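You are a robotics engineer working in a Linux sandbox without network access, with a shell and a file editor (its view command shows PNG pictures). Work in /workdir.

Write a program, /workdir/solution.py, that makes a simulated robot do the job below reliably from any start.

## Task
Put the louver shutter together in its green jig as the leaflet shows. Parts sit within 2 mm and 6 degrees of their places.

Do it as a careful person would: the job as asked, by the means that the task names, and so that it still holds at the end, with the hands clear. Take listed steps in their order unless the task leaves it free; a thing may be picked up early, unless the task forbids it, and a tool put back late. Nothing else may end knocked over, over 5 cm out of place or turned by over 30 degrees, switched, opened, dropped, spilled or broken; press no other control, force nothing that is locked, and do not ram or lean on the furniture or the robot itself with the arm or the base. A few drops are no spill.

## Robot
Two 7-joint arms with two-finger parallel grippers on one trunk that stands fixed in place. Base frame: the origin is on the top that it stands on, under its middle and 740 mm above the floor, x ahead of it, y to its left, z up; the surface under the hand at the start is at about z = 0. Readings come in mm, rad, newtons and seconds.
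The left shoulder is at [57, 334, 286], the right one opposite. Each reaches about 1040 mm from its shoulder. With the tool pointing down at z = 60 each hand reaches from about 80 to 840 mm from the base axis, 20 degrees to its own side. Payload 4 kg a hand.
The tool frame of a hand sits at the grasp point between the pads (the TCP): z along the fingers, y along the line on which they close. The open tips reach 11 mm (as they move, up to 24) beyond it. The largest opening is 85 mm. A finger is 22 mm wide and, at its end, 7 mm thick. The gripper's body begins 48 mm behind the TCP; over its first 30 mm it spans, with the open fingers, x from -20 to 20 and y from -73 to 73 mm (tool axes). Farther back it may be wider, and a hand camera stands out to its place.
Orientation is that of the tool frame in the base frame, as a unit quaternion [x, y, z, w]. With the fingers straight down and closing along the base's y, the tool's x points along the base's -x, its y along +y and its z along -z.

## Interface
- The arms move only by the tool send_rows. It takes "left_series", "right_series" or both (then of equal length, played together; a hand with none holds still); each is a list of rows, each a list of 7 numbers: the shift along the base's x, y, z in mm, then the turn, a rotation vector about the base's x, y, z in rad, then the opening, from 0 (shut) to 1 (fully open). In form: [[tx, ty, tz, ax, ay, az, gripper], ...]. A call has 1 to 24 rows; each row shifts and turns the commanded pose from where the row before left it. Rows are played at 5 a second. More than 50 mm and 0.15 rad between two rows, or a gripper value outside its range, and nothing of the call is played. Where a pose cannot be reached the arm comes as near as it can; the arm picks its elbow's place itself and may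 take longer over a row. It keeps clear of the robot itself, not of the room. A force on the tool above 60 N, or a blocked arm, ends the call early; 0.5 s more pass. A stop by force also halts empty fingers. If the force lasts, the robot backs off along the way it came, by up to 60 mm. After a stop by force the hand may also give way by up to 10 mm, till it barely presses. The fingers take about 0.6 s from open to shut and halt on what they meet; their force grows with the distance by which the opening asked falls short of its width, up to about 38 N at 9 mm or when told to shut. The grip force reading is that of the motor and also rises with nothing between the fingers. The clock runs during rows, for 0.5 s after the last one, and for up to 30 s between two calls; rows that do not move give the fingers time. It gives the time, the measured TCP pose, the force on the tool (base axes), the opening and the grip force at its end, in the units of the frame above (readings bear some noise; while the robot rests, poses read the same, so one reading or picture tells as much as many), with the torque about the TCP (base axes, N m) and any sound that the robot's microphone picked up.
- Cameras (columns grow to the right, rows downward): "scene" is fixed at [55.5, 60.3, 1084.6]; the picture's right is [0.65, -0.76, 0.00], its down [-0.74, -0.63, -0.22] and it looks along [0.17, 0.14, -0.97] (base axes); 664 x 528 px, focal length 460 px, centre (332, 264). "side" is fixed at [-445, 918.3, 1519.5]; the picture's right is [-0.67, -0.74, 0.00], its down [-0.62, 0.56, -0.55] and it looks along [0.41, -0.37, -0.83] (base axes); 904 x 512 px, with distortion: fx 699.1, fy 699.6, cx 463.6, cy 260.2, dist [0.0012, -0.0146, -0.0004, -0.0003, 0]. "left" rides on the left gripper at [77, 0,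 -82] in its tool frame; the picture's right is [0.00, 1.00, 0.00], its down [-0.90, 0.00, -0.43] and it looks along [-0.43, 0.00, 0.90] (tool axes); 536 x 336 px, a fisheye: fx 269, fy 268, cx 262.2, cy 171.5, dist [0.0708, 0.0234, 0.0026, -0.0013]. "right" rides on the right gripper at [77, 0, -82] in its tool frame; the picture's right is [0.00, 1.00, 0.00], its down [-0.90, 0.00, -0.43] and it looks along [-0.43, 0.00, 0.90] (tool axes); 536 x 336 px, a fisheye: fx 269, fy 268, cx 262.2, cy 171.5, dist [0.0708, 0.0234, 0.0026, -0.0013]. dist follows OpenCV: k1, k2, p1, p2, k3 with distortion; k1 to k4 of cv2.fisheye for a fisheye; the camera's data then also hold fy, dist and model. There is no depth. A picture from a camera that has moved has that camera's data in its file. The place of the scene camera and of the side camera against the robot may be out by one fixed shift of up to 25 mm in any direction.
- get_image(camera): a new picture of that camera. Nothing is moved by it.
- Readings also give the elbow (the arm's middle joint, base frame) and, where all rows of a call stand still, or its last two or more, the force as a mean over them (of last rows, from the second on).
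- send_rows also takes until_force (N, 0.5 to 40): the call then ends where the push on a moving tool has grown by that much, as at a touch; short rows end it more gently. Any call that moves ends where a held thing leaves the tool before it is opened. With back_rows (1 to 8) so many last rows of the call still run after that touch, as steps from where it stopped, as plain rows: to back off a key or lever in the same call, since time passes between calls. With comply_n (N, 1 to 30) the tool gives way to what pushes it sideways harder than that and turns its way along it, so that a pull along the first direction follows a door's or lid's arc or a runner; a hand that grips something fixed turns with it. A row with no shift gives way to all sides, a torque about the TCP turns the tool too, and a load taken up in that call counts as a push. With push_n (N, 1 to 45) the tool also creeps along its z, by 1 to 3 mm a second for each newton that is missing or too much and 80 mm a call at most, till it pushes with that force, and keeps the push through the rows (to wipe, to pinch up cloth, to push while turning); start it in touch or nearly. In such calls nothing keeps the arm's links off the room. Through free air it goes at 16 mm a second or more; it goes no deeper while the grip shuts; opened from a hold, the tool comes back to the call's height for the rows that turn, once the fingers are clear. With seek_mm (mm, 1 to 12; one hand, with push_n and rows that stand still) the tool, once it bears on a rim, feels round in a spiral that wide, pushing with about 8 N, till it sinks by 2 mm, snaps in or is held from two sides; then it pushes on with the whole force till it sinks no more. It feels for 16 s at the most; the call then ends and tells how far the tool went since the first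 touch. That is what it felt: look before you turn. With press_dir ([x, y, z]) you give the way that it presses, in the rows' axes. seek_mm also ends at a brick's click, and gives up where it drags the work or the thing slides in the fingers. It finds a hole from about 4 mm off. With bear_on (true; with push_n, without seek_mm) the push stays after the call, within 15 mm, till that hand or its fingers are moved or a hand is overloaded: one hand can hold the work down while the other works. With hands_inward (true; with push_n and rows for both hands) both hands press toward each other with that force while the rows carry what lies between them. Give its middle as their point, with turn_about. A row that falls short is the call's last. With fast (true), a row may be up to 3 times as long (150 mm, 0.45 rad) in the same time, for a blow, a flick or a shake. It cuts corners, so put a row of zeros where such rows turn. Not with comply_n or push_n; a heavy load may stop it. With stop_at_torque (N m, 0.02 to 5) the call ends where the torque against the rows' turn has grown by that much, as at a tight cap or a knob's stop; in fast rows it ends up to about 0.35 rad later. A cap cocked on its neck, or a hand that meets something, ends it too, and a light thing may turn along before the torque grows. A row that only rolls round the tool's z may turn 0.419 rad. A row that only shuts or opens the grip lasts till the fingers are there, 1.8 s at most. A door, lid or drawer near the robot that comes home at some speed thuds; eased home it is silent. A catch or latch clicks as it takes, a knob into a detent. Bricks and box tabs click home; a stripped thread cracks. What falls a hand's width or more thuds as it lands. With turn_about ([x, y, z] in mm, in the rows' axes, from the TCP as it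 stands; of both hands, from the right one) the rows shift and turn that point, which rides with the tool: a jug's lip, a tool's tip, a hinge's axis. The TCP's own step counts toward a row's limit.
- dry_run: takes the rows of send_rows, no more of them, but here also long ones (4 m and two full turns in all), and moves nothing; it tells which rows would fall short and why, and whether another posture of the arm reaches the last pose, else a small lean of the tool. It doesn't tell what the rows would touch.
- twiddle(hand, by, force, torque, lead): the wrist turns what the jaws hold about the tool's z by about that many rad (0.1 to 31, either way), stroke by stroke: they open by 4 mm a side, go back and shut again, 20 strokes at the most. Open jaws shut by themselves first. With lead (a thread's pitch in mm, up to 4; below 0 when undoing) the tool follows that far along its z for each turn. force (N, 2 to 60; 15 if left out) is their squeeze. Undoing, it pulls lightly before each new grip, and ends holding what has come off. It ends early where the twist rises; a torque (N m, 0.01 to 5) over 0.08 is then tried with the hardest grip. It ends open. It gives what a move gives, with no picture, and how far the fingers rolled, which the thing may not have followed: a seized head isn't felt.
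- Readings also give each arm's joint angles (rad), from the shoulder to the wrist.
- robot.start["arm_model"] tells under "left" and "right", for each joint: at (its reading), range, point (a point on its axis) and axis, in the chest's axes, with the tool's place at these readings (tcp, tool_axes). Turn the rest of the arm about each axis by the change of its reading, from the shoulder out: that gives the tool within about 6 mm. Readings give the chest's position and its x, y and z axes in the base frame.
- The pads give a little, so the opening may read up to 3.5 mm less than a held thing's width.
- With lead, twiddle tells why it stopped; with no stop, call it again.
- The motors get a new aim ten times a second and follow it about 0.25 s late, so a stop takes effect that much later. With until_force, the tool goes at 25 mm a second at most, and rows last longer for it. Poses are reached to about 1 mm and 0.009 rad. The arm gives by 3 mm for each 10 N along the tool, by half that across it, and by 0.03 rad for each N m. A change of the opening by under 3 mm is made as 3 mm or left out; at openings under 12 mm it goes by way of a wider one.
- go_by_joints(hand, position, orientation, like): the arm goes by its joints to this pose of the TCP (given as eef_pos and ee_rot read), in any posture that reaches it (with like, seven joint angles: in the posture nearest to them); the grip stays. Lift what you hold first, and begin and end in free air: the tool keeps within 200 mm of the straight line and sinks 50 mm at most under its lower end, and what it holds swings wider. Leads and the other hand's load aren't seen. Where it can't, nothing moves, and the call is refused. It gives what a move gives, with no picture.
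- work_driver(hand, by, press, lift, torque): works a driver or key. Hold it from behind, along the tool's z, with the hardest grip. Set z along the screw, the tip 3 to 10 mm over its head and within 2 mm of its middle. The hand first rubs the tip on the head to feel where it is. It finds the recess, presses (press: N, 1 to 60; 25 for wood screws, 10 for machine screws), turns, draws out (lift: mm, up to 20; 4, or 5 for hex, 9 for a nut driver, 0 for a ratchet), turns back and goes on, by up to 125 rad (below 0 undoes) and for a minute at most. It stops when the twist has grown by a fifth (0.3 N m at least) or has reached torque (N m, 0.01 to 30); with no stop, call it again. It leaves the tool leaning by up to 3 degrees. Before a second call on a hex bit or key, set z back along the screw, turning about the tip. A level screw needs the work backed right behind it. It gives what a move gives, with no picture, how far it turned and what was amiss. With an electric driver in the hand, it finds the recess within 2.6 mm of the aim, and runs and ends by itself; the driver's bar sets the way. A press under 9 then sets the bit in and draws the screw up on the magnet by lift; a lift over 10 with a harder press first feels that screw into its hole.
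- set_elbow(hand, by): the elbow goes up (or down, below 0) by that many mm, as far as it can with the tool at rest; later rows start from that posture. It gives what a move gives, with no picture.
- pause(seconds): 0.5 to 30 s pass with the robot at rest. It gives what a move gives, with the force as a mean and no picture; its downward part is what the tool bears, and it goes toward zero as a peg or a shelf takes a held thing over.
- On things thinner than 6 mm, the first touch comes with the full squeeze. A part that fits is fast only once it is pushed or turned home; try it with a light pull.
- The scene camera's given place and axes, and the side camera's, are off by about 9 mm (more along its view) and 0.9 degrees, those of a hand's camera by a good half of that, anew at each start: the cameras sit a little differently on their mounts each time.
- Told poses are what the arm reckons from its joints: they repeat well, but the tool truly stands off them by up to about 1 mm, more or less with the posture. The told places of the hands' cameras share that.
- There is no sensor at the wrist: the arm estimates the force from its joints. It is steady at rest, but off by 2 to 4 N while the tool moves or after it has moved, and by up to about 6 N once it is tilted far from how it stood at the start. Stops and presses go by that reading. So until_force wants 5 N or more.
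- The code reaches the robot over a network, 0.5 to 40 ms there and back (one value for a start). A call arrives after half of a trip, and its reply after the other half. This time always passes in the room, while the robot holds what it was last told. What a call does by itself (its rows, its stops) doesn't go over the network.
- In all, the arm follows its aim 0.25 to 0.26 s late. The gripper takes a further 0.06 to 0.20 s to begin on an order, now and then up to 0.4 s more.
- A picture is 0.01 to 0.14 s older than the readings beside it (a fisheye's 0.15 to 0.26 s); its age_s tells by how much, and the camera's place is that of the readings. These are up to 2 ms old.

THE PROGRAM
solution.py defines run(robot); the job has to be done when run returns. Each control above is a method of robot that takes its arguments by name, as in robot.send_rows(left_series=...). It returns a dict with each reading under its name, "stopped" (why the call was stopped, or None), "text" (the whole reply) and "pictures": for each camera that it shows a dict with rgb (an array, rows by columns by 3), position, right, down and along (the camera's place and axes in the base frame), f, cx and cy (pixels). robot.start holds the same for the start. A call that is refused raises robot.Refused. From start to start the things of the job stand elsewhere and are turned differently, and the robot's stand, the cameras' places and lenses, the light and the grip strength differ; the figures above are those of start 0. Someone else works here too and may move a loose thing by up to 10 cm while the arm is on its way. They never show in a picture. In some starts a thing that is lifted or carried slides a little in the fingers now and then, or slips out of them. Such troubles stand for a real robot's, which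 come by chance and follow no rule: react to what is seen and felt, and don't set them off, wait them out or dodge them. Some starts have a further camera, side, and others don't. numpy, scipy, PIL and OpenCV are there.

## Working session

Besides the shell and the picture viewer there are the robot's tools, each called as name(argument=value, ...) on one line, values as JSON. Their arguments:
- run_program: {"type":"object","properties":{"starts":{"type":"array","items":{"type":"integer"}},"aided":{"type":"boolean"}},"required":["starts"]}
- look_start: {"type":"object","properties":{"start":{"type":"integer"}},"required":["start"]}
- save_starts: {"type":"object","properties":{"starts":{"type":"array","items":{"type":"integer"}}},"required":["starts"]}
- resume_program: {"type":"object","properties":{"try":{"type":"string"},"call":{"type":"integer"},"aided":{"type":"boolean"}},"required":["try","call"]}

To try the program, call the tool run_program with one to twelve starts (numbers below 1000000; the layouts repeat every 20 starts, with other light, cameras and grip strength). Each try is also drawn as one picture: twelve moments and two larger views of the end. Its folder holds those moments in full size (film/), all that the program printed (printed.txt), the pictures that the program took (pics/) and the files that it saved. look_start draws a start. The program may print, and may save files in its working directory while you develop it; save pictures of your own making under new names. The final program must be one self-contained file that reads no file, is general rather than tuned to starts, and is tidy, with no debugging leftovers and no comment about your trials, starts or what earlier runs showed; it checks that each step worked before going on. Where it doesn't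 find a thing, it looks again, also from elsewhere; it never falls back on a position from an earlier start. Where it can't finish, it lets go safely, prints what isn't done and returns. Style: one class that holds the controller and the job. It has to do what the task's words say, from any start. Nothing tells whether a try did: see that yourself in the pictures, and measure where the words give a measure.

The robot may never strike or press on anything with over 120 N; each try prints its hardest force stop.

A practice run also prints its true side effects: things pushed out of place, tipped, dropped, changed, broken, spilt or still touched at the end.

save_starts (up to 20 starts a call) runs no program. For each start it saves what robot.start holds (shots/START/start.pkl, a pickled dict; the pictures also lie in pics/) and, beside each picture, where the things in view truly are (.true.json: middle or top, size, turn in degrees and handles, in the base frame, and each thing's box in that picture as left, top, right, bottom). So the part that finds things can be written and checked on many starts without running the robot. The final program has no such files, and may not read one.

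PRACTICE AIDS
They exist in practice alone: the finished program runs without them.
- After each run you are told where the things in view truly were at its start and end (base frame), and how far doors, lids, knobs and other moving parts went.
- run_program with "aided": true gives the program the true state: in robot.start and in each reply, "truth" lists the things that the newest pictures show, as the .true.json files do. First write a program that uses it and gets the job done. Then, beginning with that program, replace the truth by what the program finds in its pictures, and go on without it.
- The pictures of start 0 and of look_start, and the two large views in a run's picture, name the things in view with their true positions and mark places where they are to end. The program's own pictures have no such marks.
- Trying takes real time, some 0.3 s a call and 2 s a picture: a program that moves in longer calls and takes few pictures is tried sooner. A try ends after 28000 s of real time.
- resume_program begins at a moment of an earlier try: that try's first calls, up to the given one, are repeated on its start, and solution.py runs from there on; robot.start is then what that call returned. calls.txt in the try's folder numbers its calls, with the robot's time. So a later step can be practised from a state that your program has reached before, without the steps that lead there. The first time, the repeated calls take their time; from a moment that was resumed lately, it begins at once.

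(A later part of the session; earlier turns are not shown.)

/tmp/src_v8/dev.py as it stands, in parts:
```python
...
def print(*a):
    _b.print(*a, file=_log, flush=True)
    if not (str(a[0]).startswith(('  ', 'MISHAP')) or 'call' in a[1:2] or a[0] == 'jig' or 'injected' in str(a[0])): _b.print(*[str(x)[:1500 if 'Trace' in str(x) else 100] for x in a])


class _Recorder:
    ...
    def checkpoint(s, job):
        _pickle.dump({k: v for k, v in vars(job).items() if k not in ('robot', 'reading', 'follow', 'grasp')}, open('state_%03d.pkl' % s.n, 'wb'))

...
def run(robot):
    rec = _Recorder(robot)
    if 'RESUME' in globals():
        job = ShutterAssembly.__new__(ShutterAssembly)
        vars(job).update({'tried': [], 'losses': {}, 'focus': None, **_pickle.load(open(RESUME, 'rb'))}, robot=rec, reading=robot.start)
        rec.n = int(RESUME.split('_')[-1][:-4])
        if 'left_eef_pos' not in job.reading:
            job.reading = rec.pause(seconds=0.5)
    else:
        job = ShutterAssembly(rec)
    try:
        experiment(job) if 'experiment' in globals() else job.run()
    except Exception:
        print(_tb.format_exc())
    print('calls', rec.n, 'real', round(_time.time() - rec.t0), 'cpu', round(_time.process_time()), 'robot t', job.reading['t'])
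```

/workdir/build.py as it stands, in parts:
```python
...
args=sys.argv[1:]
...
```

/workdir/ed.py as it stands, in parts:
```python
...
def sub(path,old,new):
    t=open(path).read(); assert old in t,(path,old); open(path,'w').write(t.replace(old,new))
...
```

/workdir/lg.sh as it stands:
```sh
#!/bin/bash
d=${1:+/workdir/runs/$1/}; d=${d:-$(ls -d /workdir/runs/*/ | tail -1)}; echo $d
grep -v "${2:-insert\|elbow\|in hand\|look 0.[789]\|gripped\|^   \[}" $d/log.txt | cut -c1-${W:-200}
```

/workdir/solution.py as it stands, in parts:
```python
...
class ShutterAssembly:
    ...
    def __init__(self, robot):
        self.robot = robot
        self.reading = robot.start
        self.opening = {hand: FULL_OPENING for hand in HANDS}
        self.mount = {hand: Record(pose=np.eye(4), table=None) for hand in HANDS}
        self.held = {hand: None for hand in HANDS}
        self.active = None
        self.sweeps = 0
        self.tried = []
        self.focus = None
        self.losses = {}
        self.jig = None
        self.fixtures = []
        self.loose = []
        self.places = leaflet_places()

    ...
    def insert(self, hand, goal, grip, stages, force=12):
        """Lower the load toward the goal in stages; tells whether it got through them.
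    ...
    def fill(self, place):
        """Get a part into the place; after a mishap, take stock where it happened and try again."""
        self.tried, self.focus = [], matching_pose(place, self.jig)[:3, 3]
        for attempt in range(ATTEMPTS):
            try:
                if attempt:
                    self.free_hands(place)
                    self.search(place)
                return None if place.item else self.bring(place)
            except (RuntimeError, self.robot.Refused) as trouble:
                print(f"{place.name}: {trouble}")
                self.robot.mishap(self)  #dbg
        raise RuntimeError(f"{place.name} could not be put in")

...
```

View /workdir/runs/045_start83/film.png

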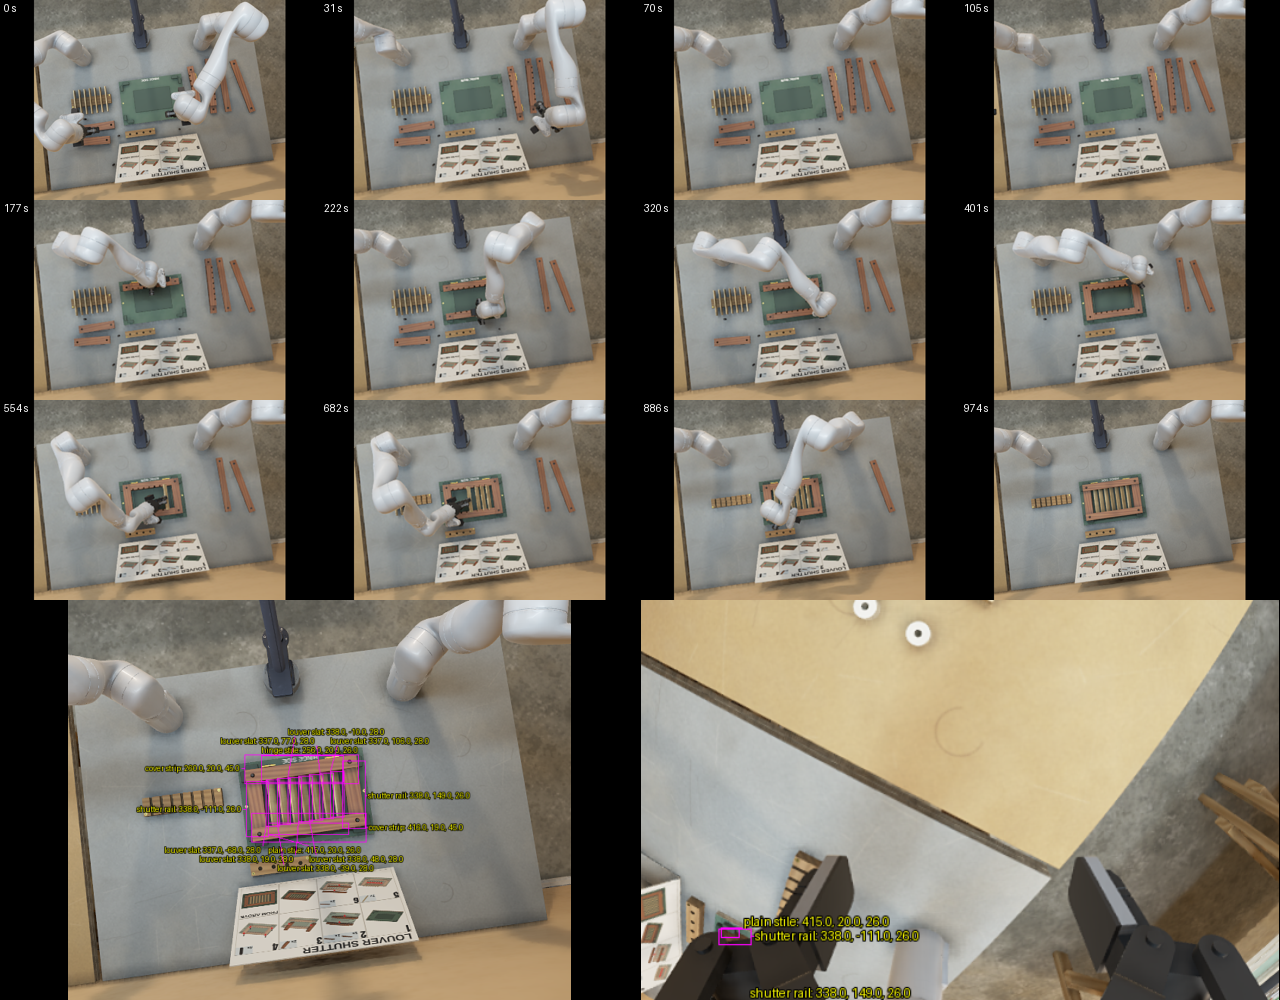

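```bash
cd /workdir; python3 -c "
import cv2
im=cv2.imread('runs/045_start83/film/11_974s.png'); print(im.shape); cv2.imwrite('/tmp/b.png',cv2.resize(im[180:350,210:420],None,fx=4,fy=4,interpolation=cv2.INTER_CUBIC))"; ./lg.sh 045_start84 'elbow\|gripped\|insert\|askew' | cut -c1-180 | awk '/^jig/,/^hinge stile call/ {print} /^rail 1 call/,/^rail 2 call/ {print} /^slat 5 call/,/^slat 7 call/ {print}'; ./lg.sh 045_start91 'elbow\|gripped' | awk '/^slat 2 call/,/^slat 3/' | cut -c1-180;  ./lg.sh 045_start90 'elbow' | awk '/^peg 4 call/,/^slat 1/' | cut -c1-180
```

```text
(400, 640, 3)
jig (286.6 119.6 12.0 | -0.0 0.0 -0.0) leaflet (498.5 106.7 6.0 | 0.0 30.0 -0.6) 0.9 ['(1.4 2.3 0.3 | -0.1 -0.2 -0.4)', '(-3.7 4.1 -1.8 | -0.4 -0.1 -0.3)']
   seen peg (538.9 -293.6 19.0 | -0.0 -0.0 109.6) [0.53]
   seen peg (538.5 -280.3 19.0 | 0.0 -0.0 110.7) [0.57]
   seen peg (539.2 -323.4 4.9 | -93.4 90.0 0.0) [0.51]
   seen peg (539.1 -309.8 4.9 | -92.6 90.0 0.0) [0.54]
   seen peg (538.1 -295.7 4.9 | -0.7 90.0 90.2) [0.58]
   seen peg (540.0 -336.5 4.9 | 1.1 90.0 94.1) [0.5]
  found peg (192.8 -77.6 19.0 | -0.0 0.0 55.9) 0.96 True
  found peg (430.1 164.3 4.9 | 179.7 90.0 179.7) 0.94 True
  found peg (425.2 -87.1 19.0 | -0.0 0.0 57.8) 0.94 True
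  found cover (267.4 518.1 4.5 | 0.0 -0.0 177.3) 0.93 True
  found rail (514.1 -272.0 14.0 | -0.0 0.0 93.1) 0.89 True
  found peg (507.0 -128.8 19.0 | -0.0 -0.0 113.2) 0.89 True
  found plain stile (329.6 411.8 14.1 | 0.0 -0.0 -179.1) 0.88 True
  found hinge stile (300.9 340.6 14.1 | 0.0 -0.0 175.4) 0.88 True
  found rail (369.2 -267.7 14.0 | 0.0 0.0 86.2) 0.88 True
  found cover (315.3 591.1 4.5 | 0.0 0.0 178.3) 0.87 True
hinge stile call 66 right cost 4.3 3.6 grip (15.0 0.0 15.2 | 180.0 0.0 180.0) 44  cpu 0.3
rail 1 call 124 left cost 1.4 0.7 grip (16.7 -0.0 18.3 | 180.0 12.0 -0.0) 50  cpu 0.7
  look 0.86 (370.1 -267.3 14.0 | 0.0 0.0 86.2) moved [0.8 0.4 0. ] 
  cross rail 0.9 
   [135] stopped in row 6 (left hand): the held thing left the tool; the commanded pose is now the 
rail 1: the left hand did not get through: stopped in row 6 (left hand): the held thing left the tool; the commanded pose is now the measured one
MISHAP at call 135 left (357.7 -160.0 91.1 | 179.5 12.4 70.4) {'rail'}
  gone slat (250.7 -294.7 22.1 | -0.0 -0.0 -0.4) 0.35
  gone slat (251.0 -266.4 22.1 | -0.0 -0.0 -0.3) 0.42
  found rail (376.2 -217.3 14.0 | -0.0 0.0 56.8) 0.89 True
rail 1 call 150 right cost 0.8 0.0 grip (4.7 0.0 18.3 | 180.0 12.0 -0.0) 50  cpu 0.5
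  look 0.87 (376.2 -217.1 14.0 | -0.0 0.0 56.8) moved [0.  0.2 0. ] 
  cross rail 0.8 
  in hand 0.88 (1.6 0.1 -0.1 | 0.2 -2.1 -0.1) 40.0 
   [176] stopped in row 9 (right hand): the force on the tool changed by as much as was asked; the 
  in hand 0.89 (0.3 -0.5 0.5 | 0.2 -5.5 0.1) 40.0 
  in hand 0.89 (0.1 0.6 -0.4 | -0.1 0.0 0.0) 40.0 
  centred [0.4 0.2] [0.4 0.2] [-0.2 -0.3] [-0.2, 3.5, 3.5]
  confirm 0.89 (0.2 -0.7 0.6 | -0.1 0.1 0.1) [0.6 0.8] 
rail 2 call 197 right cost 0.4 0.0 grip (4.7 -0.0 18.3 | 180.0 12.0 -0.0) 50  cpu 0.5
slat 5 call 468 left cost 0.2 0.1 grip (5.9 -0.0 26.3 | 180.0 14.0 -0.0) 15.6  cpu 0.1
  look 0.89 (251.5 -238.7 22.1 | -0.0 -0.0 -0.1) moved [ 0.1 -0.2 -0. ] 
  cross slat 0.88 
  in hand 0.82 (-0.7 0.4 -0.1 | 0.7 0.8 -0.4) 6.0 
  in hand 0.81 (0.1 -0.2 0.2 | -0.1 -0.3 0.3) 6.0 
  in hand 0.79 (-0.6 0.0 0.4 | -0.1 -1.2 -0.1) 6.0 
  confirm 0.81 (0.5 -0.7 -0.6 | -1.0 -0.2 -0.1) [ 0.8 -0.7] 
slat 6: no slat is to be seen
MISHAP at call 513 left (292.6 42.7 99.3 | -180.0 0.1 4.6) {'slat'}
  stray slat [34, 27, 10] [(0.59, '(243.4 -267.3 23.1 | -0.8 1.4 -1.8)'), (0.58, '(441.5 46.7 49.0 | 76.8 24.8 77.8)')]
  flat 0.6 (243.1 -268.1 22.3 | -0.0 0.0 -0.6)
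  stray slat [482, 456, 331, 258, 116, 71] [(0.85, '(242.5 -266.0 22.0 | 1.3 -0.5 -0.5)'), (0.83, '(236.6 -294.2 22.1 | -179.0 0.0 -0.4)')]
  flat 0.86 (242.5 -266.3 22.1 | 0.0 -0.0 -0.4)
  adopted 
  stray slat [34, 30, 10] [(0.52, '(442.5 45.1 45.8 | 77.6 21.8 79.0)'), (0.45, '(242.5 -266.0 22.0 | 1.2 -0.5 -0.5)')]
  stray slat [86, 54, 44, 40, 40, 19, 16, 10] [(0.53, '(281.1 199.8 24.3 | 92.7 -2.0 -179.2)'), (0.44, '(242.4 -266.5 22.1 | -0.7 -0.5 -0.4)')]
  stray slat [5781, 974, 531, 364, 272, 271, 81, 63, 55, 42] [(0.85, '(236.3 -294.2 22.4 | 1.1 -0.4 -0.4)'), (0.48, '(242.4 -266.0 22.2 | 0.8 -0.3 -0.6)')]
  flat 0.86 (236.3 -294.4 22.1 | 0.0 -0.0 -0.4)
  stray slat [927] [(0.87, '(236.4 -294.3 21.7 | -179.2 -0.3 -0.4)'), (0.4, '(249.6 -294.5 22.0 | -179.8 0.0 -0.5)')]
  flat 0.86 (236.5 -294.4 22.1 | -180.0 -0.0 -0.4)
  adopted 
slat 6 call 590 right cost 0.9 0.2 grip (8.3 0.0 26.6 | 180.0 20.0 -0.0) 15.6  cpu 0.3
  look 0.87 (242.6 -266.4 21.8 | -0.0 0.2 -0.5) moved [ 0.2 -0.2 -0.2] 
  cross slat 0.8 
  in hand 0.82 (-0.8 0.1 -2.8 | 0.2 0.2 -0.4) 6.0 
  in hand 0.71 (1.5 0.0 1.9 | 0.7 -0.8 0.3) 6.0 
  confirm 0.8 (0.8 -1.0 -0.7 | -1.3 -0.1 0.1) [ 1.2 -0.7] 
slat 7 call 623 right cost 8.1 0.0 grip (10.7 0.0 -31.7 | 0.0 -26.0 -0.0) 15.6  cpu 0.6
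slat 2 call 325 left cost 0.4 0.3 grip (-5.9 0.0 26.3 | -180.0 14.0 -180.0) 15.6  cpu 0.1
  look 0.8 (252.5 -304.4 22.1 | -0.0 -0.0 -0.2) moved [ 0.5 -0.2 -0. ] 
  cross slat 0.79 
  in hand 0.64 (-1.1 1.2 4.3 | 0.6 -2.4 0.3) 6.0 
  insert (2.8 -0.3 52.2 | -0.0 -5.8 0.2) -> (2.2 0.0 31.1 | 0.2 -6.3 0.1) [-0.3, -2.1, 10.1]
  insert (-1.5 -0.1 30.2 | 0.3 -2.8 -0.1) -> (-1.8 0.2 25.2 | 0.3 -2.9 0.1) [-1.1, 2.8, 10.7]
  insert (-0.1 0.2 24.6 | 0.1 0.4 -0.0) -> (-0.3 0.6 13.6 | -0.2 0.1 0.2) [-3.8, 4.6, 16.6]
  in hand 0.59 (0.1 -0.2 -1.8 | 0.0 3.1 -0.1) 6.0 
  in hand 0.6 (0.3 -0.2 -2.4 | 0.1 2.7 -0.1) 6.0 
  in hand 0.6 (0.2 -0.2 -1.8 | 0.4 3.1 -0.1) 6.0 
   [362] stopped in row 15 (left hand): the force on the tool changed by as much as was asked; the 
  insert (-3.3 -0.8 47.2 | -0.2 5.8 0.0) -> (-2.9 -0.9 34.1 | 0.1 5.6 0.2) [-0.9, -1.4, 3.7]
  in hand 0.64 (0.8 0.1 0.4 | -0.0 -2.3 -0.1) 6.0 
  insert (4.6 -0.8 48.2 | -0.1 -5.7 -0.2) -> (4.9 0.2 29.0 | 0.1 -5.9 -0.3) [-1.1, -1.9, 2.1]
  insert (0.9 0.1 29.2 | 0.2 -3.1 -0.2) -> (0.6 0.1 25.5 | 0.1 -3.5 0.1) [-2.2, -2.3, 11.2]
  in hand 0.77 (0.7 0.0 -2.8 | 0.5 -5.0 -0.1) 6.0 
  insert (-4.3 0.4 43.0 | 0.1 6.4 0.0) -> (-4.5 1.2 28.3 | 0.1 6.4 0.0) [-0.4, -1.2, 1.8]
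  insert (-0.3 0.3 28.3 | 0.1 3.0 -0.0) -> (-0.7 0.2 25.9 | -0.1 3.1 0.0) [-0.5, -1.6, 9.3]
slat 2: it does not go in
MISHAP at call 392 left (284.0 -18.5 79.5 | 141.1 3.3 177.0) {'slat'}
  in hand 0.56 (0.1 -0.2 -0.8 | 0.5 1.1 0.1) 6.0 
  in hand 0.57 (0.2 -0.2 -1.1 | 0.5 0.8 0.1) 6.0 
  in hand 0.57 (-0.2 -0.2 1.1 | 0.2 2.7 0.1) 6.0 
  aside (425.0 180.0 13.0 | 0.0 0.0 150.0) 0.5 40
slat 2 call 413 right cost 0.5 0.0 grip (8.3 0.0 26.6 | 180.0 20.0 0.0) 15.6  cpu 0.1
  look 0.63 (425.6 183.7 13.0 | 0.0 0.0 149.5) moved [-0.7  1.9 -0. ] 
  cross slat 0.71 
  in hand 0.86 (-2.5 -0.1 -0.4 | 0.5 0.6 -0.3) 6.0 
  insert (-3.4 -0.0 45.7 | -0.2 6.0 0.0) -> (-2.7 0.8 29.4 | -0.2 6.0 0.0) [-4.2, 1.1, 1.6]
  insert (-0.3 -0.1 29.3 | -0.1 3.1 0.1) -> (-0.6 0.3 23.5 | -0.2 2.8 -0.1) [-10.4, -0.5, 4.8]
  insert (0.0 0.1 23.7 | -0.1 -0.1 -0.1) -> (-0.2 0.3 11.7 | -0.2 -0.5 -0.3) [-10.9, 0.2, 6.1]
  in hand 0.81 (0.2 -0.1 0.2 | -0.0 1.4 0.2) 6.0 
  confirm 0.81 (0.7 -1.5 -1.1 | -0.7 -0.0 -0.0) [ 0.6 -1.8] 
slat 3 call 448 right cost 0.3 0.2 grip (8.3 0.0 26.6 | 180.0 20.0 -0.0) 15.6  cpu 0.2
peg 4 call 359 left cost 16.2 0.7 grip (-21.2 -0.0 16.0 | 180.0 -90.0 0.0) 19.7 MEET (410.0 280.0 85.0 | 180.0 30.0 -90.0)(0.0 -0.0 -26.4 | 0.0 -0.0 -90.0) cpu 2.6
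  look 0.85 (481.7 102.9 4.9 | 178.4 90.0 177.2) moved [-1.1 -0.4 -0. ] 
  gripped 0.0 35.1 [0.7, 0.1, -0.4] (-0.3 -0.3 -0.3 | 0.1 0.2 -0.2)
peg 4: the fingers did not get the peg
MISHAP at call 370 left (498.0 102.3 80.4 | -180.0 -0.2 -1.0) {'peg'}
  found peg (483.6 155.3 4.9 | 178.5 90.0 177.3) 0.94 True
  askew [-0.  -0.3]
peg 4 call 381 left cost 17.9 0.7 grip (-21.2 -0.0 16.0 | -180.0 -90.0 0.0) 19.7 MEET (410.0 280.0 85.0 | 180.0 30.0 -90.0)(0.0 -0.0 -26.4 | 0.0 -0.0 -90.0) cpu 3.3
  look 0.88 (482.9 155.0 4.9 | 0.7 90.0 -0.7) moved [-0.8 -0.3 -0. ] 
  gripped 9.7 43.3 [0.8, -0.3, 0.4] (-1.2 0.1 1.2 | -0.1 -0.2 0.2)
  in hand 0.5 (0.2 -0.3 -0.0 | 0.0 -0.5 -0.1) 9.7 
  in hand 0.51 (0.0 -0.3 -0.1 | 0.2 -0.4 -0.1) 9.7 
  look 0.76 (410.3 279.4 85.1 | 179.5 30.4 -90.2) moved [ 0.7  0.3 -0. ] 
  gripped 9.7 44.0 [-1.0, 0.3, 0.8] (-0.1 -0.2 0.5 | -0.1 0.1 -0.2)
  in hand 0.8 (-0.2 0.0 -0.1 | 0.1 -0.2 -0.0) 9.7 
  askew [-0.3 -0.5]
  insert (-0.3 0.4 36.9 | -0.2 0.0 -0.0) -> (0.0 0.2 27.8 | -0.2 0.0 -0.0) [-0.4, -1.8, 0.4]
  insert (0.0 0.2 27.8 | -0.2 0.0 -0.0) -> (-0.1 0.1 16.2 | -0.2 0.0 -0.1) [-0.6, -1.9, 0.1]
  insert (-0.4 -0.5 16.2 | -0.2 0.0 -0.1) -> (-0.3 -0.6 6.5 | -0.2 0.0 -0.0) [-1.5, -1.6, 0.5]
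  press -0.8 [-3.4, -1.2, 20.9] 
slat 1 call 423 right cost 0.2 0.1 grip (8.3 0.0 26.6 | 180.0 20.0 -0.0) 15.6  cpu 0.1
```

View /tmp/b.png

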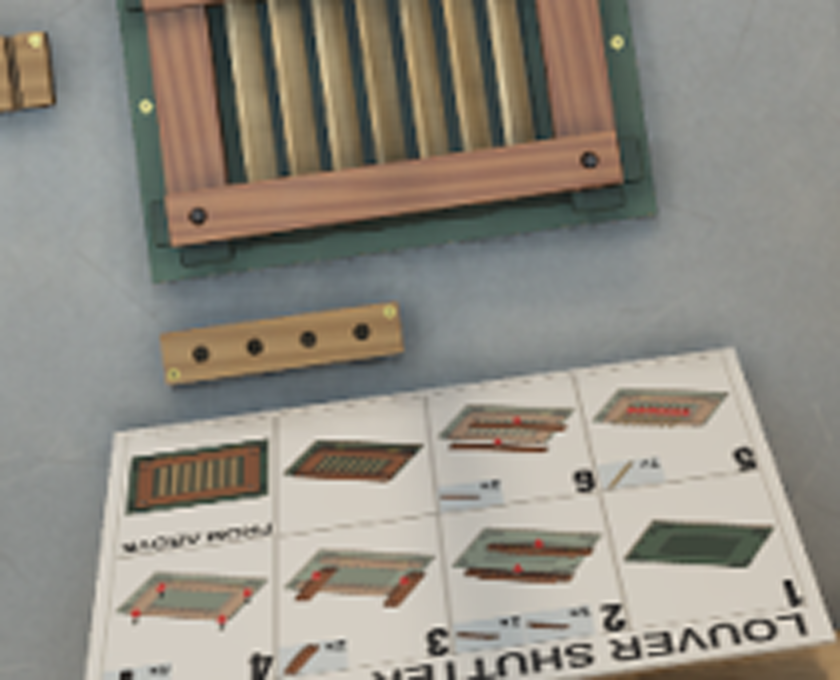

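```bash
cd /workdir; cat src/c_detect.py src/z_run.py build.py
```

```text
# ---------------------------------------------------------------- finding things

CELL, VOXEL = 2.0, 3.0
COLOURS = {**dict.fromkeys(("hinge stile", "plain stile", "rail", "cover"), "red"),
           **dict.fromkeys(("slat", "rack", "peg block"), "tan"), "peg": "dark"}


def around(centre, reach=250):
    return [(middle - reach, middle + reach) for middle in centre[:2]]


def log_colours(view):
    """Redness, blueness and lightness of each pixel."""
    logs = np.log(cv2.GaussianBlur(view.rgb, (0, 0), 0.7) + 6)
    return np.dstack([logs[..., 0] - logs[..., 1], logs[..., 2] - logs[..., 1], logs.mean(2)])


def table_colour(views):
    """The grey table's colour in the pictures of one camera."""
    colours = np.concatenate([log_colours(view)[view.clear > 0.99][::7] for view in views])
    grey = (np.abs(colours[:, :2] - [0.04, -0.06]) < 0.15).all(1) & (colours[:, 2] > np.log(70))
    return np.median(colours[grey], axis=0)


def colour_mask(view, colour):
    """How surely each pixel that shows the room has the named colour, from 0 to 1."""
    if colour not in view.masks:
        red, blue, light = np.moveaxis(log_colours(view) - view.mount.table, 2, 0)
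        tan = (-blue - 0.15 + 0.25 * np.maximum(light, 0), 0.05 - red - 0.7 * blue, red + 0.02)
        margins = {"green": (-red - 0.08, -red - blue - 0.15),
                   "red": (red - 0.18, red + 0.7 * blue - 0.09),
                   "tan": tan, "pale": (*tan, (light + 0.25) / 3, 0.2 - red),
                   "dark": ((-light - 0.62) / 4, red + 0.04, 0.25 - red)}[colour]
        view.masks[colour] = np.clip(0.5 + np.min(margins, axis=0) / 0.08, 0, 1).astype(np.float32)
    return view.masks[colour] * view.clear


@functools.lru_cache(maxsize=None)
def outline(kind):
    return skin(SHAPES[kind].boxes, 6)


def credence(views, item, known):
    """The evidence for a part, less if it floats, sticks in another thing or lacks its colour."""
    scene = solids(bodies(known) + [(UPRIGHT, TABLE)])
    unsupported = max(abs(clearance(transform(item.pose, outline(item.kind)), scene)) - 2.5, 0)
    spine = transform(item.pose, np.outer(np.linspace(-0.8, 0.8, 9), long_axis(item.kind)))
    coloured, seen = sum(
        ~hidden(camera(view)[:3, 3], spine, scene)
        @ sample(np.dstack([colour_mask(view, COLOURS[item.kind]), view.clear]), project(view, spine)[None])[0]
        for view in views)
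    return evidence(views, item, known) - min(0.06 * unsupported, 0.25) - 0.4 * max(1 - coloured / (0.7 * seen + 1), 0)


def overhead(views, colour, heights, area):
    """A map of the table: how surely the views agree on that colour at all the heights."""
    grid = np.stack(np.meshgrid(*[np.arange(*span, CELL) for span in area], indexing="ij"), -1)
    masks = [np.dstack([colour_mask(view, colour), view.clear]) for view in views]
    layers = []
    for height in heights:
        points = np.dstack([grid, np.full(grid.shape[:2], height)])
        total = np.zeros(grid.shape)
        for view, mask in zip(views, masks):
            nearness = 300 ** 2 / ((points - camera(view)[:3, 3]) ** 2).sum(2, keepdims=True)
            total += sample(mask, project(view, points)) * nearness ** 2
        layers.append(total[..., 0] / (total[..., 1] + 0.002))
    return np.min(layers, axis=0).astype(np.float32) ** 2


def find_patches(chart, area, boxes, border, least):
    """Planar poses at which the boxes stand out in a map, the clearest first."""
    middles, halves = boxes.mean(1)[:, :2], (boxes[:, 1] - boxes[:, 0])[:, :2] / 2
    extent = np.abs(boxes[..., :2]).max((0, 1))
    reach = int((np.linalg.norm(extent) + border) / CELL) + 1
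    grid = np.stack(np.mgrid[-reach:reach + 1, -reach:reach + 1], -1) * CELL
    best, best_yaw = np.zeros_like(chart), np.zeros_like(chart)
    for yaw in np.arange(0, 180, max(2.0, 250 / extent.max())):
        outside = (np.abs((grid @ spin(Z, yaw)[:2, :2])[:, :, None] - middles) - halves).max(3).min(2)
        inner = np.clip(0.5 - outside / CELL, 0, 1)
        rim = np.clip(0.5 - (outside - border) / CELL, 0, 1) - inner
        score = cv2.filter2D(chart, -1, inner / inner.sum() - rim / rim.sum(), borderType=cv2.BORDER_CONSTANT)
        best_yaw[score > best] = yaw
        best = np.maximum(best, score)
    peaks = np.argwhere((best == maximum_filter(best, int(extent.min() + 3) | 1)) & (best > least))
    return [shift(area[0][0] + i * CELL, area[1][0] + j * CELL) @ spin(Z, best_yaw[i, j])
            for i, j in sorted(peaks, key=lambda peak: -best[tuple(peak)])]


def footprint(colour, heights, boxes, border, least, guesses):
    """How a thing shows in a map, and the kinds and poses that such a patch may stand for."""
    return Record(colour=colour, heights=heights, boxes=np.array(boxes), border=border, least=least, guesses=guesses)


RACK_PLACES = [shift(0, RACK_PITCH * k, 22) for k in range(-3, 4)]
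FIXTURES = [
    footprint("tan", [31], [transform(place, SHAPES["slat"].boxes[0]) for place in RACK_PLACES], 11, 0.15,
              [("full rack", np.eye(4))]),
    footprint("tan", [15], [block(34, 160, 0, 0)], 10, 0.5, [("peg block", np.eye(4))]),
]
LOOSE_PARTS = [
    footprint("red", [8], [block(300, 34, 0, 0)], 10, 0.4,
              [("cover", shift(z=4.5))] + [(kind, shift(z=14) @ spin(Z, yaw))
                                           for kind in ("hinge stile", "plain stile") for yaw in (0, 180)]),
    footprint("red", [20], [block(190, 40, 0, 0)], 10, 0.4, [("rail", shift(z=14))]),
    footprint("dark", [8, 19, 30], [block(9, 9, 0, 0)], 6, 0.15, [("peg", shift(z=PEG_LENGTH / 2))]),
    footprint("dark", [5], [block(38, 9, 0, 0)], 5, 0.2, [("peg", shift(z=PEG_RADIUS) @ spin(Y, 90))]),
]


def resting(item, spread=8.0):
    """The unknown of a thing that can only slide and turn on its support."""
    return unknown(item, (spread, spread, 0.05), (0.01, 0.01, spread))


def recognise(views, area, footprints, kinds, known, least=0.6):
    """The things of these kinds in the area that the pictures confirm, apart from the known ones."""
    found = []
    for mark in footprints:
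        if not any(kind in kinds for kind, _ in mark.guesses):
            continue
        chart = overhead(views, mark.colour, mark.heights, area)
        for patch in find_patches(chart, area, mark.boxes, mark.border, mark.least)[:12]:
            if clearance(patch[None, :3, 3] + mark.heights[0] * Z, solids(bodies(known + found))) < 2:
                continue
            guesses = [thing(kind, patch @ rest) for kind, rest in mark.guesses]
            for guess in guesses:
                near = nearest_views(views, guess)
                fit(near, [guess], known + found, [resting(guess)], (5, 3, 2))
                guess.evidence = (credence if guess.kind in PARTS else evidence)(near, guess, known + found)
            best = max(guesses, key=lambda guess: guess.evidence)
            if 0.5 < best.evidence < 0.72: print('   seen', best.kind, pv(best.pose), [float(round(g.evidence, 2)) for g in guesses])  #dbg
            if best.evidence > least:
                found.append(best)
    return found


def unexplained(views, kind, area, known):
    """Lumps of points over the area where the views agree on a colour that no known thing accounts for."""
    colour, scene = COLOURS[kind], solids(bodies(known))
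    same = solids(bodies([item for item in known if COLOURS.get(item.kind) == colour]))
    maps = []
    for view in views:
        eye, ends = camera(view)[:3, 3], sight_ends(view, 3)
        rays = ends.reshape(-1, 3)
        depth = entries(eye, rays, scene, 0.5).min(0, initial=1) * np.linalg.norm(rays - eye, axis=1)
        depth, novel = (cv2.resize(values.reshape(ends.shape[:2]).astype(np.float32), view.clear.shape[::-1])
                        for values in (depth, ~hidden(eye, rays, same, grow=1.5)))
        match = colour_mask(view, colour)
        maps.append(np.dstack([view.clear, match, match * novel, depth]))
    grid = np.stack(np.meshgrid(*[np.arange(*span, VOXEL) for span in (*area, (2, 75))], indexing="ij"), -1)
    filled = np.zeros(grid.shape[:3], bool)
    for level in range(grid.shape[2]):
        points, votes, weighed = grid[:, :, level], 0, 1e-6
        for view, chart in zip(views, maps):
            values = sample(chart, project(view, points))
            distance = np.linalg.norm(points - camera(view)[:3, 3], axis=2, keepdims=True)
            vote = values[..., :3] * (distance < values[..., 3:])
            votes, weighed = votes + vote, weighed + vote * (300 / distance) ** 3
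        filled[..., level] = (votes[..., 1] > 1.8) & (votes[..., 2] > 1.2) & (weighed[..., 1] > 0.8 * weighed[..., 0])
    lumps = label(maximum_filter(filled, 3))[0][filled]
    return [grid[filled][lumps == n] for n, size in Counter(lumps).most_common() if 8 < size < 30 * len(outline(kind))]


def poses_in_lump(kind, lump, points):
    """Poses in which a part would lie along a lump; other points on the same line count too."""
    half = np.linalg.norm(long_axis(kind))
    radius = np.sort(SHAPES[kind].boxes[0, 1])[1] + 6
    for _ in range(3):
        middle = lump.mean(0)
        axis = np.linalg.svd(lump - middle, full_matrices=False)[2][0]
        along = (points - middle) @ axis
        inside = (np.linalg.norm(np.cross(points - middle, axis), axis=1) < radius) & (np.abs(along) < 1.6 * half)
        if inside.sum() < 8:
            return []
        lump = points[inside]
    first, last = np.percentile(along[inside], (0.5, 99.5))
    if not 0.5 * half < last - first < 2.3 * half + 15:
        return []
    frame, turns = shift(*middle), []
    across = unit(np.cross(Z + 1e-3 * X, axis))
    frame[:3, :3] = np.c_[axis, across, np.cross(axis, across)]
    for flip, roll in itertools.product((0, 180), range(0, 360, 30)):
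        turn = spin(Z, flip) @ spin(X, roll) @ spin(Y, 90 * (kind == "peg"))
        if not any(np.allclose(turn @ alike, earlier) for alike in PARTS[kind].alike for earlier in turns):
            turns.append(turn)
    return [frame @ shift((first + last) / 2) @ turn for turn in turns]


def flat_slats(views, area):
    """Poses of pale patches with the size of a slat's face, at any height."""
    face = np.array([block(2 * SLAT[1, 0], 2 * SLAT[1, 2], 0, 0)])
    return [patch @ shift(z=height - SLAT[1, 1]) @ spin(X, 90) for height in (6, 15, 24, 35, 46)
            for patch in find_patches(overhead(views, "pale", [height], area), area, face, 6, 0.2)[:3]]


def laid_flat(item, known):
    """The pose nearest to the part's own at which it lies level on what is under it."""
    pose = moved(item.pose, 0, Rotation.align_vectors([Z], [item.pose[:3, :3] @ top_face(item)])[0].as_rotvec())
    underside = transform(pose, 0.6 * outline(item.kind))
    underside[:, 2] = transform(pose, outline(item.kind))[:, 2].min()
    room = clearance(underside, solids(bodies(known) + [(UPRIGHT, TABLE)]))
    return moved(pose, -room * Z) if abs(room) < 2.5 else pose


def find_stray(views, kind, area, known, hints):
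    """A part of this kind that lies anyhow in the area or near one of the hinted poses; None without one."""
    def best_of(poses, view_count, reaches):
        guesses, distinct = [thing(kind, pose) for pose in poses], []
        for guess in guesses:
            near = nearest_views(views, guess, view_count)
            fit(near, [guess], known, [unknown(guess, 8, 12)], reaches)
            guess.evidence = credence(near, guess, known)
        for guess in sorted(guesses, key=lambda guess: -guess.evidence):
            if len(distinct) < 5 and all(max(gap(nearest_alike(guess, own.pose), own.pose)) > 8 for own in distinct):
                distinct.append(guess)
        return distinct

    lumps = unexplained(views, kind, area, known)
    pairs = [np.r_[one, two] for one, two in itertools.combinations(lumps[:6], 2)
             if np.linalg.norm(one.mean(0) - two.mean(0)) < 2 * long_axis(kind).max()]
    poses = [pose for lump in lumps[:10] + pairs for pose in poses_in_lump(kind, lump, np.concatenate(lumps))]
    rough = best_of(poses + (flat_slats(views, area) if kind == "slat" else []), 3, (10, 6, 3))
    steps = [step * unit(long_axis(kind)) for step in range(-36, 37, 6) if abs(step) < long_axis(kind).max()]
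    closer = best_of([guess.pose @ shift(*step) for guess in rough for step in steps] + hints, 3, (8, 4, 3))
    final = best_of([guess.pose for guess in closer], 6, (4, 3, 2, 2))
    print('  stray', kind, [len(l) for l in lumps[:10]], [(float(round(g.evidence, 2)), pv(g.pose)) for g in final[:2]])  #dbg
    if not final or final[0].evidence < 0.55:
        return None
    flat, near = thing(kind, laid_flat(final[0], known)), nearest_views(views, final[0], 6)
    fit(near, [flat], known, [resting(flat, 2)], (3, 2))
    print('  flat', round(credence(near, flat, known), 2), pv(flat.pose))  #dbg
    return flat if credence(near, flat, known) > final[0].evidence - 0.05 else final[0]


def shown(view, item):
    """The share of the thing that lies in the clear part of the picture."""
    points = transform(item.pose, SHAPES[item.kind].edges[::4, :3])
    return sample(view.clear, project(view, points)[None]).mean()


def nearest_views(views, item, count=5):
    """The views that show most of the thing, from closest by."""
    def worth(view):
        return shown(view, item) / np.linalg.norm(camera(view)[:3, 3] - item.pose[:3, 3])
    return sorted(views, key=worth, reverse=True)[:count]


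def find_jig(views, area):
    """The jig, roughly placed, or None; its lettering tells the hinge side."""
    chart = overhead(views, "green", [JIG_HEIGHT], area)
    patches = find_patches(chart, area, SHAPES["jig"].boxes[:1], 30, 0.4)
    if not patches:
        return None

    def green_at_lettering(pose):
        strip = transform(pose, skin([box(-112, -96, -45, 45, 0, 0)], 4))
        return sample(chart, ((strip[None, :, :2] - np.array(area)[:, 0]) / CELL)[..., ::-1]).mean()
    return thing("jig", min((shift(z=JIG_HEIGHT) @ patches[0] @ spin(Z, yaw) for yaw in (0, 180)),
                            key=green_at_lettering))


def find_leaflet(views, jig):
    """The leaflet that stands somewhere behind the jig."""
    guesses = [thing("leaflet", shift(*jig.pose[:2, 3], 6) @ shift(x, y) @ spin(Z, yaw) @ spin(Y, LEAFLET_SLANT))
               for x, y, yaw in itertools.product(range(165, 270, 25), range(-100, 101, 25), (-3, 3))]
    for guess in guesses:
        fit(views, [guess], [jig], [unknown(guess, (20, 20, 0.1), (0.01, 0.01, 4))], (14, 7, 3))
        guess.evidence = evidence(views, guess, [jig])
    return max(guesses, key=lambda guess: guess.evidence)


def run(robot):
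    ShutterAssembly(robot).run()
import sys,glob
parts=sorted(glob.glob('/workdir/src/[a-y]_*.py'))
args=sys.argv[1:]
if args[:1]==['final']:
    text=''.join(open(p).read() for p in parts+['/workdir/src/z_run.py'])
    text=''.join(l for l in text.splitlines(True) if not l.rstrip().endswith('#dbg'))
else:
    text=''.join(open(p).read() for p in parts+['/workdir/src/dev.py']+[a for a in args if a.endswith('.py')])
    for a in args:
        if a.endswith('.pkl'): text+='\nRESUME = %r\n'%glob.glob('/workdir/runs/'+a)[0]
open('/workdir/solution.py','w').write(text)
```

```bash
cd /workdir; cat > /tmp/e3.py <<'EOF'
import sys; sys.path.insert(0,'/workdir')
from ed import *
sub(E,'except (RuntimeError, self.robot.Refused) as trouble','except self.troubles as trouble')
sub(E,'''        self.reading = robot.start
''','''        self.troubles = (RuntimeError, ValueError, robot.Refused)
        self.reading = robot.start
''')
sub('/workdir/src/dev.py',"if k not in ('robot', 'reading',","if k not in ('robot', 'troubles', 'reading',")
sub('/workdir/src/dev.py',"robot=rec, reading=robot.start)","robot=rec, reading=robot.start, troubles=(RuntimeError, ValueError, robot.Refused))")
EOF
python3 /tmp/e3.py; python3 build.py final; wc -l solution.py; awk 'length>120' solution.py; grep -n 'dbg\|print(\|open(\|pickle\|truth\|start [0-9]' solution.py; python3 -m pyflakes solution.py 2>&1 | head; python3 -m pycodestyle --max-line-length=120 solution.py 2>&1 | head; python3 - <<'EOF'
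import ast,re,collections
t=open('/workdir/solution.py').read(); tree=ast.parse(t)
names=[]
for n in ast.walk(tree):
    if isinstance(n,ast.FunctionDef): names.append(n.name)
    if isinstance(n,(ast.Import,ast.ImportFrom)): names+= [a.asname or a.name for a in n.names]
for n in tree.body:
    if isinstance(n,ast.Assign):
        names+=[x.id for x in ast.walk(n.targets[0]) if isinstance(x,ast.Name)]
print([n for n in names if len(re.findall(r'\b'+n+r'\b',t))<2])
# unused locals
for f in ast.walk(tree):
    if isinstance(f,ast.FunctionDef):
        st={x.id for x in ast.walk(f) if isinstance(x,ast.Name) and isinstance(x.ctx,ast.Store)}|{a.arg for a in f.args.args}
        ld={x.id for x in ast.walk(f) if isinstance(x,ast.Name) and isinstance(x.ctx,ast.Load)}
        u=st-ld-{'_','self'}
        if u: print(f.name,u)
print(re.findall(r'\n\n\n\n',t))
EOF
```

```text
1945 solution.py
687:def footprint(colour, heights, boxes, border, least, guesses):
694:    footprint("tan", [31], [transform(place, SHAPES["slat"].boxes[0]) for place in RACK_PLACES], 11, 0.15,
696:    footprint("tan", [15], [block(34, 160, 0, 0)], 10, 0.5, [("peg block", np.eye(4))]),
699:    footprint("red", [8], [block(300, 34, 0, 0)], 10, 0.4,
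702:    footprint("red", [20], [block(190, 40, 0, 0)], 10, 0.4, [("rail", shift(z=14))]),
703:    footprint("dark", [8, 19, 30], [block(9, 9, 0, 0)], 6, 0.15, [("peg", shift(z=PEG_LENGTH / 2))]),
704:    footprint("dark", [5], [block(38, 9, 0, 0)], 5, 0.2, [("peg", shift(z=PEG_RADIUS) @ spin(Y, 90))]),
1295:                    print(f"One look less: {trouble}")
1922:                print(f"{place.name}: {trouble}")
1933:            print(f"Giving up: {trouble}.")
1939:            print(f"The hands are not parked: {trouble}.")
1941:        print("Not done: " + ", ".join(empty) if empty else "The shutter is together.")
python3.13: No module named pyflakes
python3.13: No module named pycodestyle
['__init__']
['\n\n\n\n']
```

```bash
cd /workdir; python3 - <<'EOF'
t=open('build.py').read()
t=t.replace("if not l.rstrip().endswith('#dbg'))\n","if not l.rstrip().endswith('#dbg'))\n    import re; text=re.sub(r'\\n{4,}','\\n\\n\\n',text)\n")
open('build.py','w').write(t)
EOF
python3 build.py final; python3 -c "import solution" && cp solution.py /tmp/final_v2.py; cp -r src /tmp/src_v9; md5sum solution.py; tail -32 solution.py
```

```text
8d93a28ecabcc6dbe03ed85c0d641be9  solution.py
        self.tried, self.focus = [], matching_pose(place, self.jig)[:3, 3]
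        for attempt in range(ATTEMPTS):
            try:
                if attempt:
                    self.free_hands(place)
                    self.search(place)
                return None if place.item else self.bring(place)
            except self.troubles as trouble:
                print(f"{place.name}: {trouble}")
        raise RuntimeError(f"{place.name} could not be put in")

    def run(self):
        """Fill the places in the leaflet's order, take the hands away and tell how it went."""
        place = self.places[0]
        try:
            self.survey()
            for place in self.places:
                self.fill(place)
        except self.troubles as trouble:
            print(f"Giving up: {trouble}.")
        try:
            self.free_hands(place)
            for hand in HANDS:
                self.park(hand)
        except self.troubles as trouble:
            print(f"The hands are not parked: {trouble}.")
        empty = [place.name for place in self.places if not place.item]
        print("Not done: " + ", ".join(empty) if empty else "The shutter is together.")


def run(robot):
    ShutterAssembly(robot).run()
```

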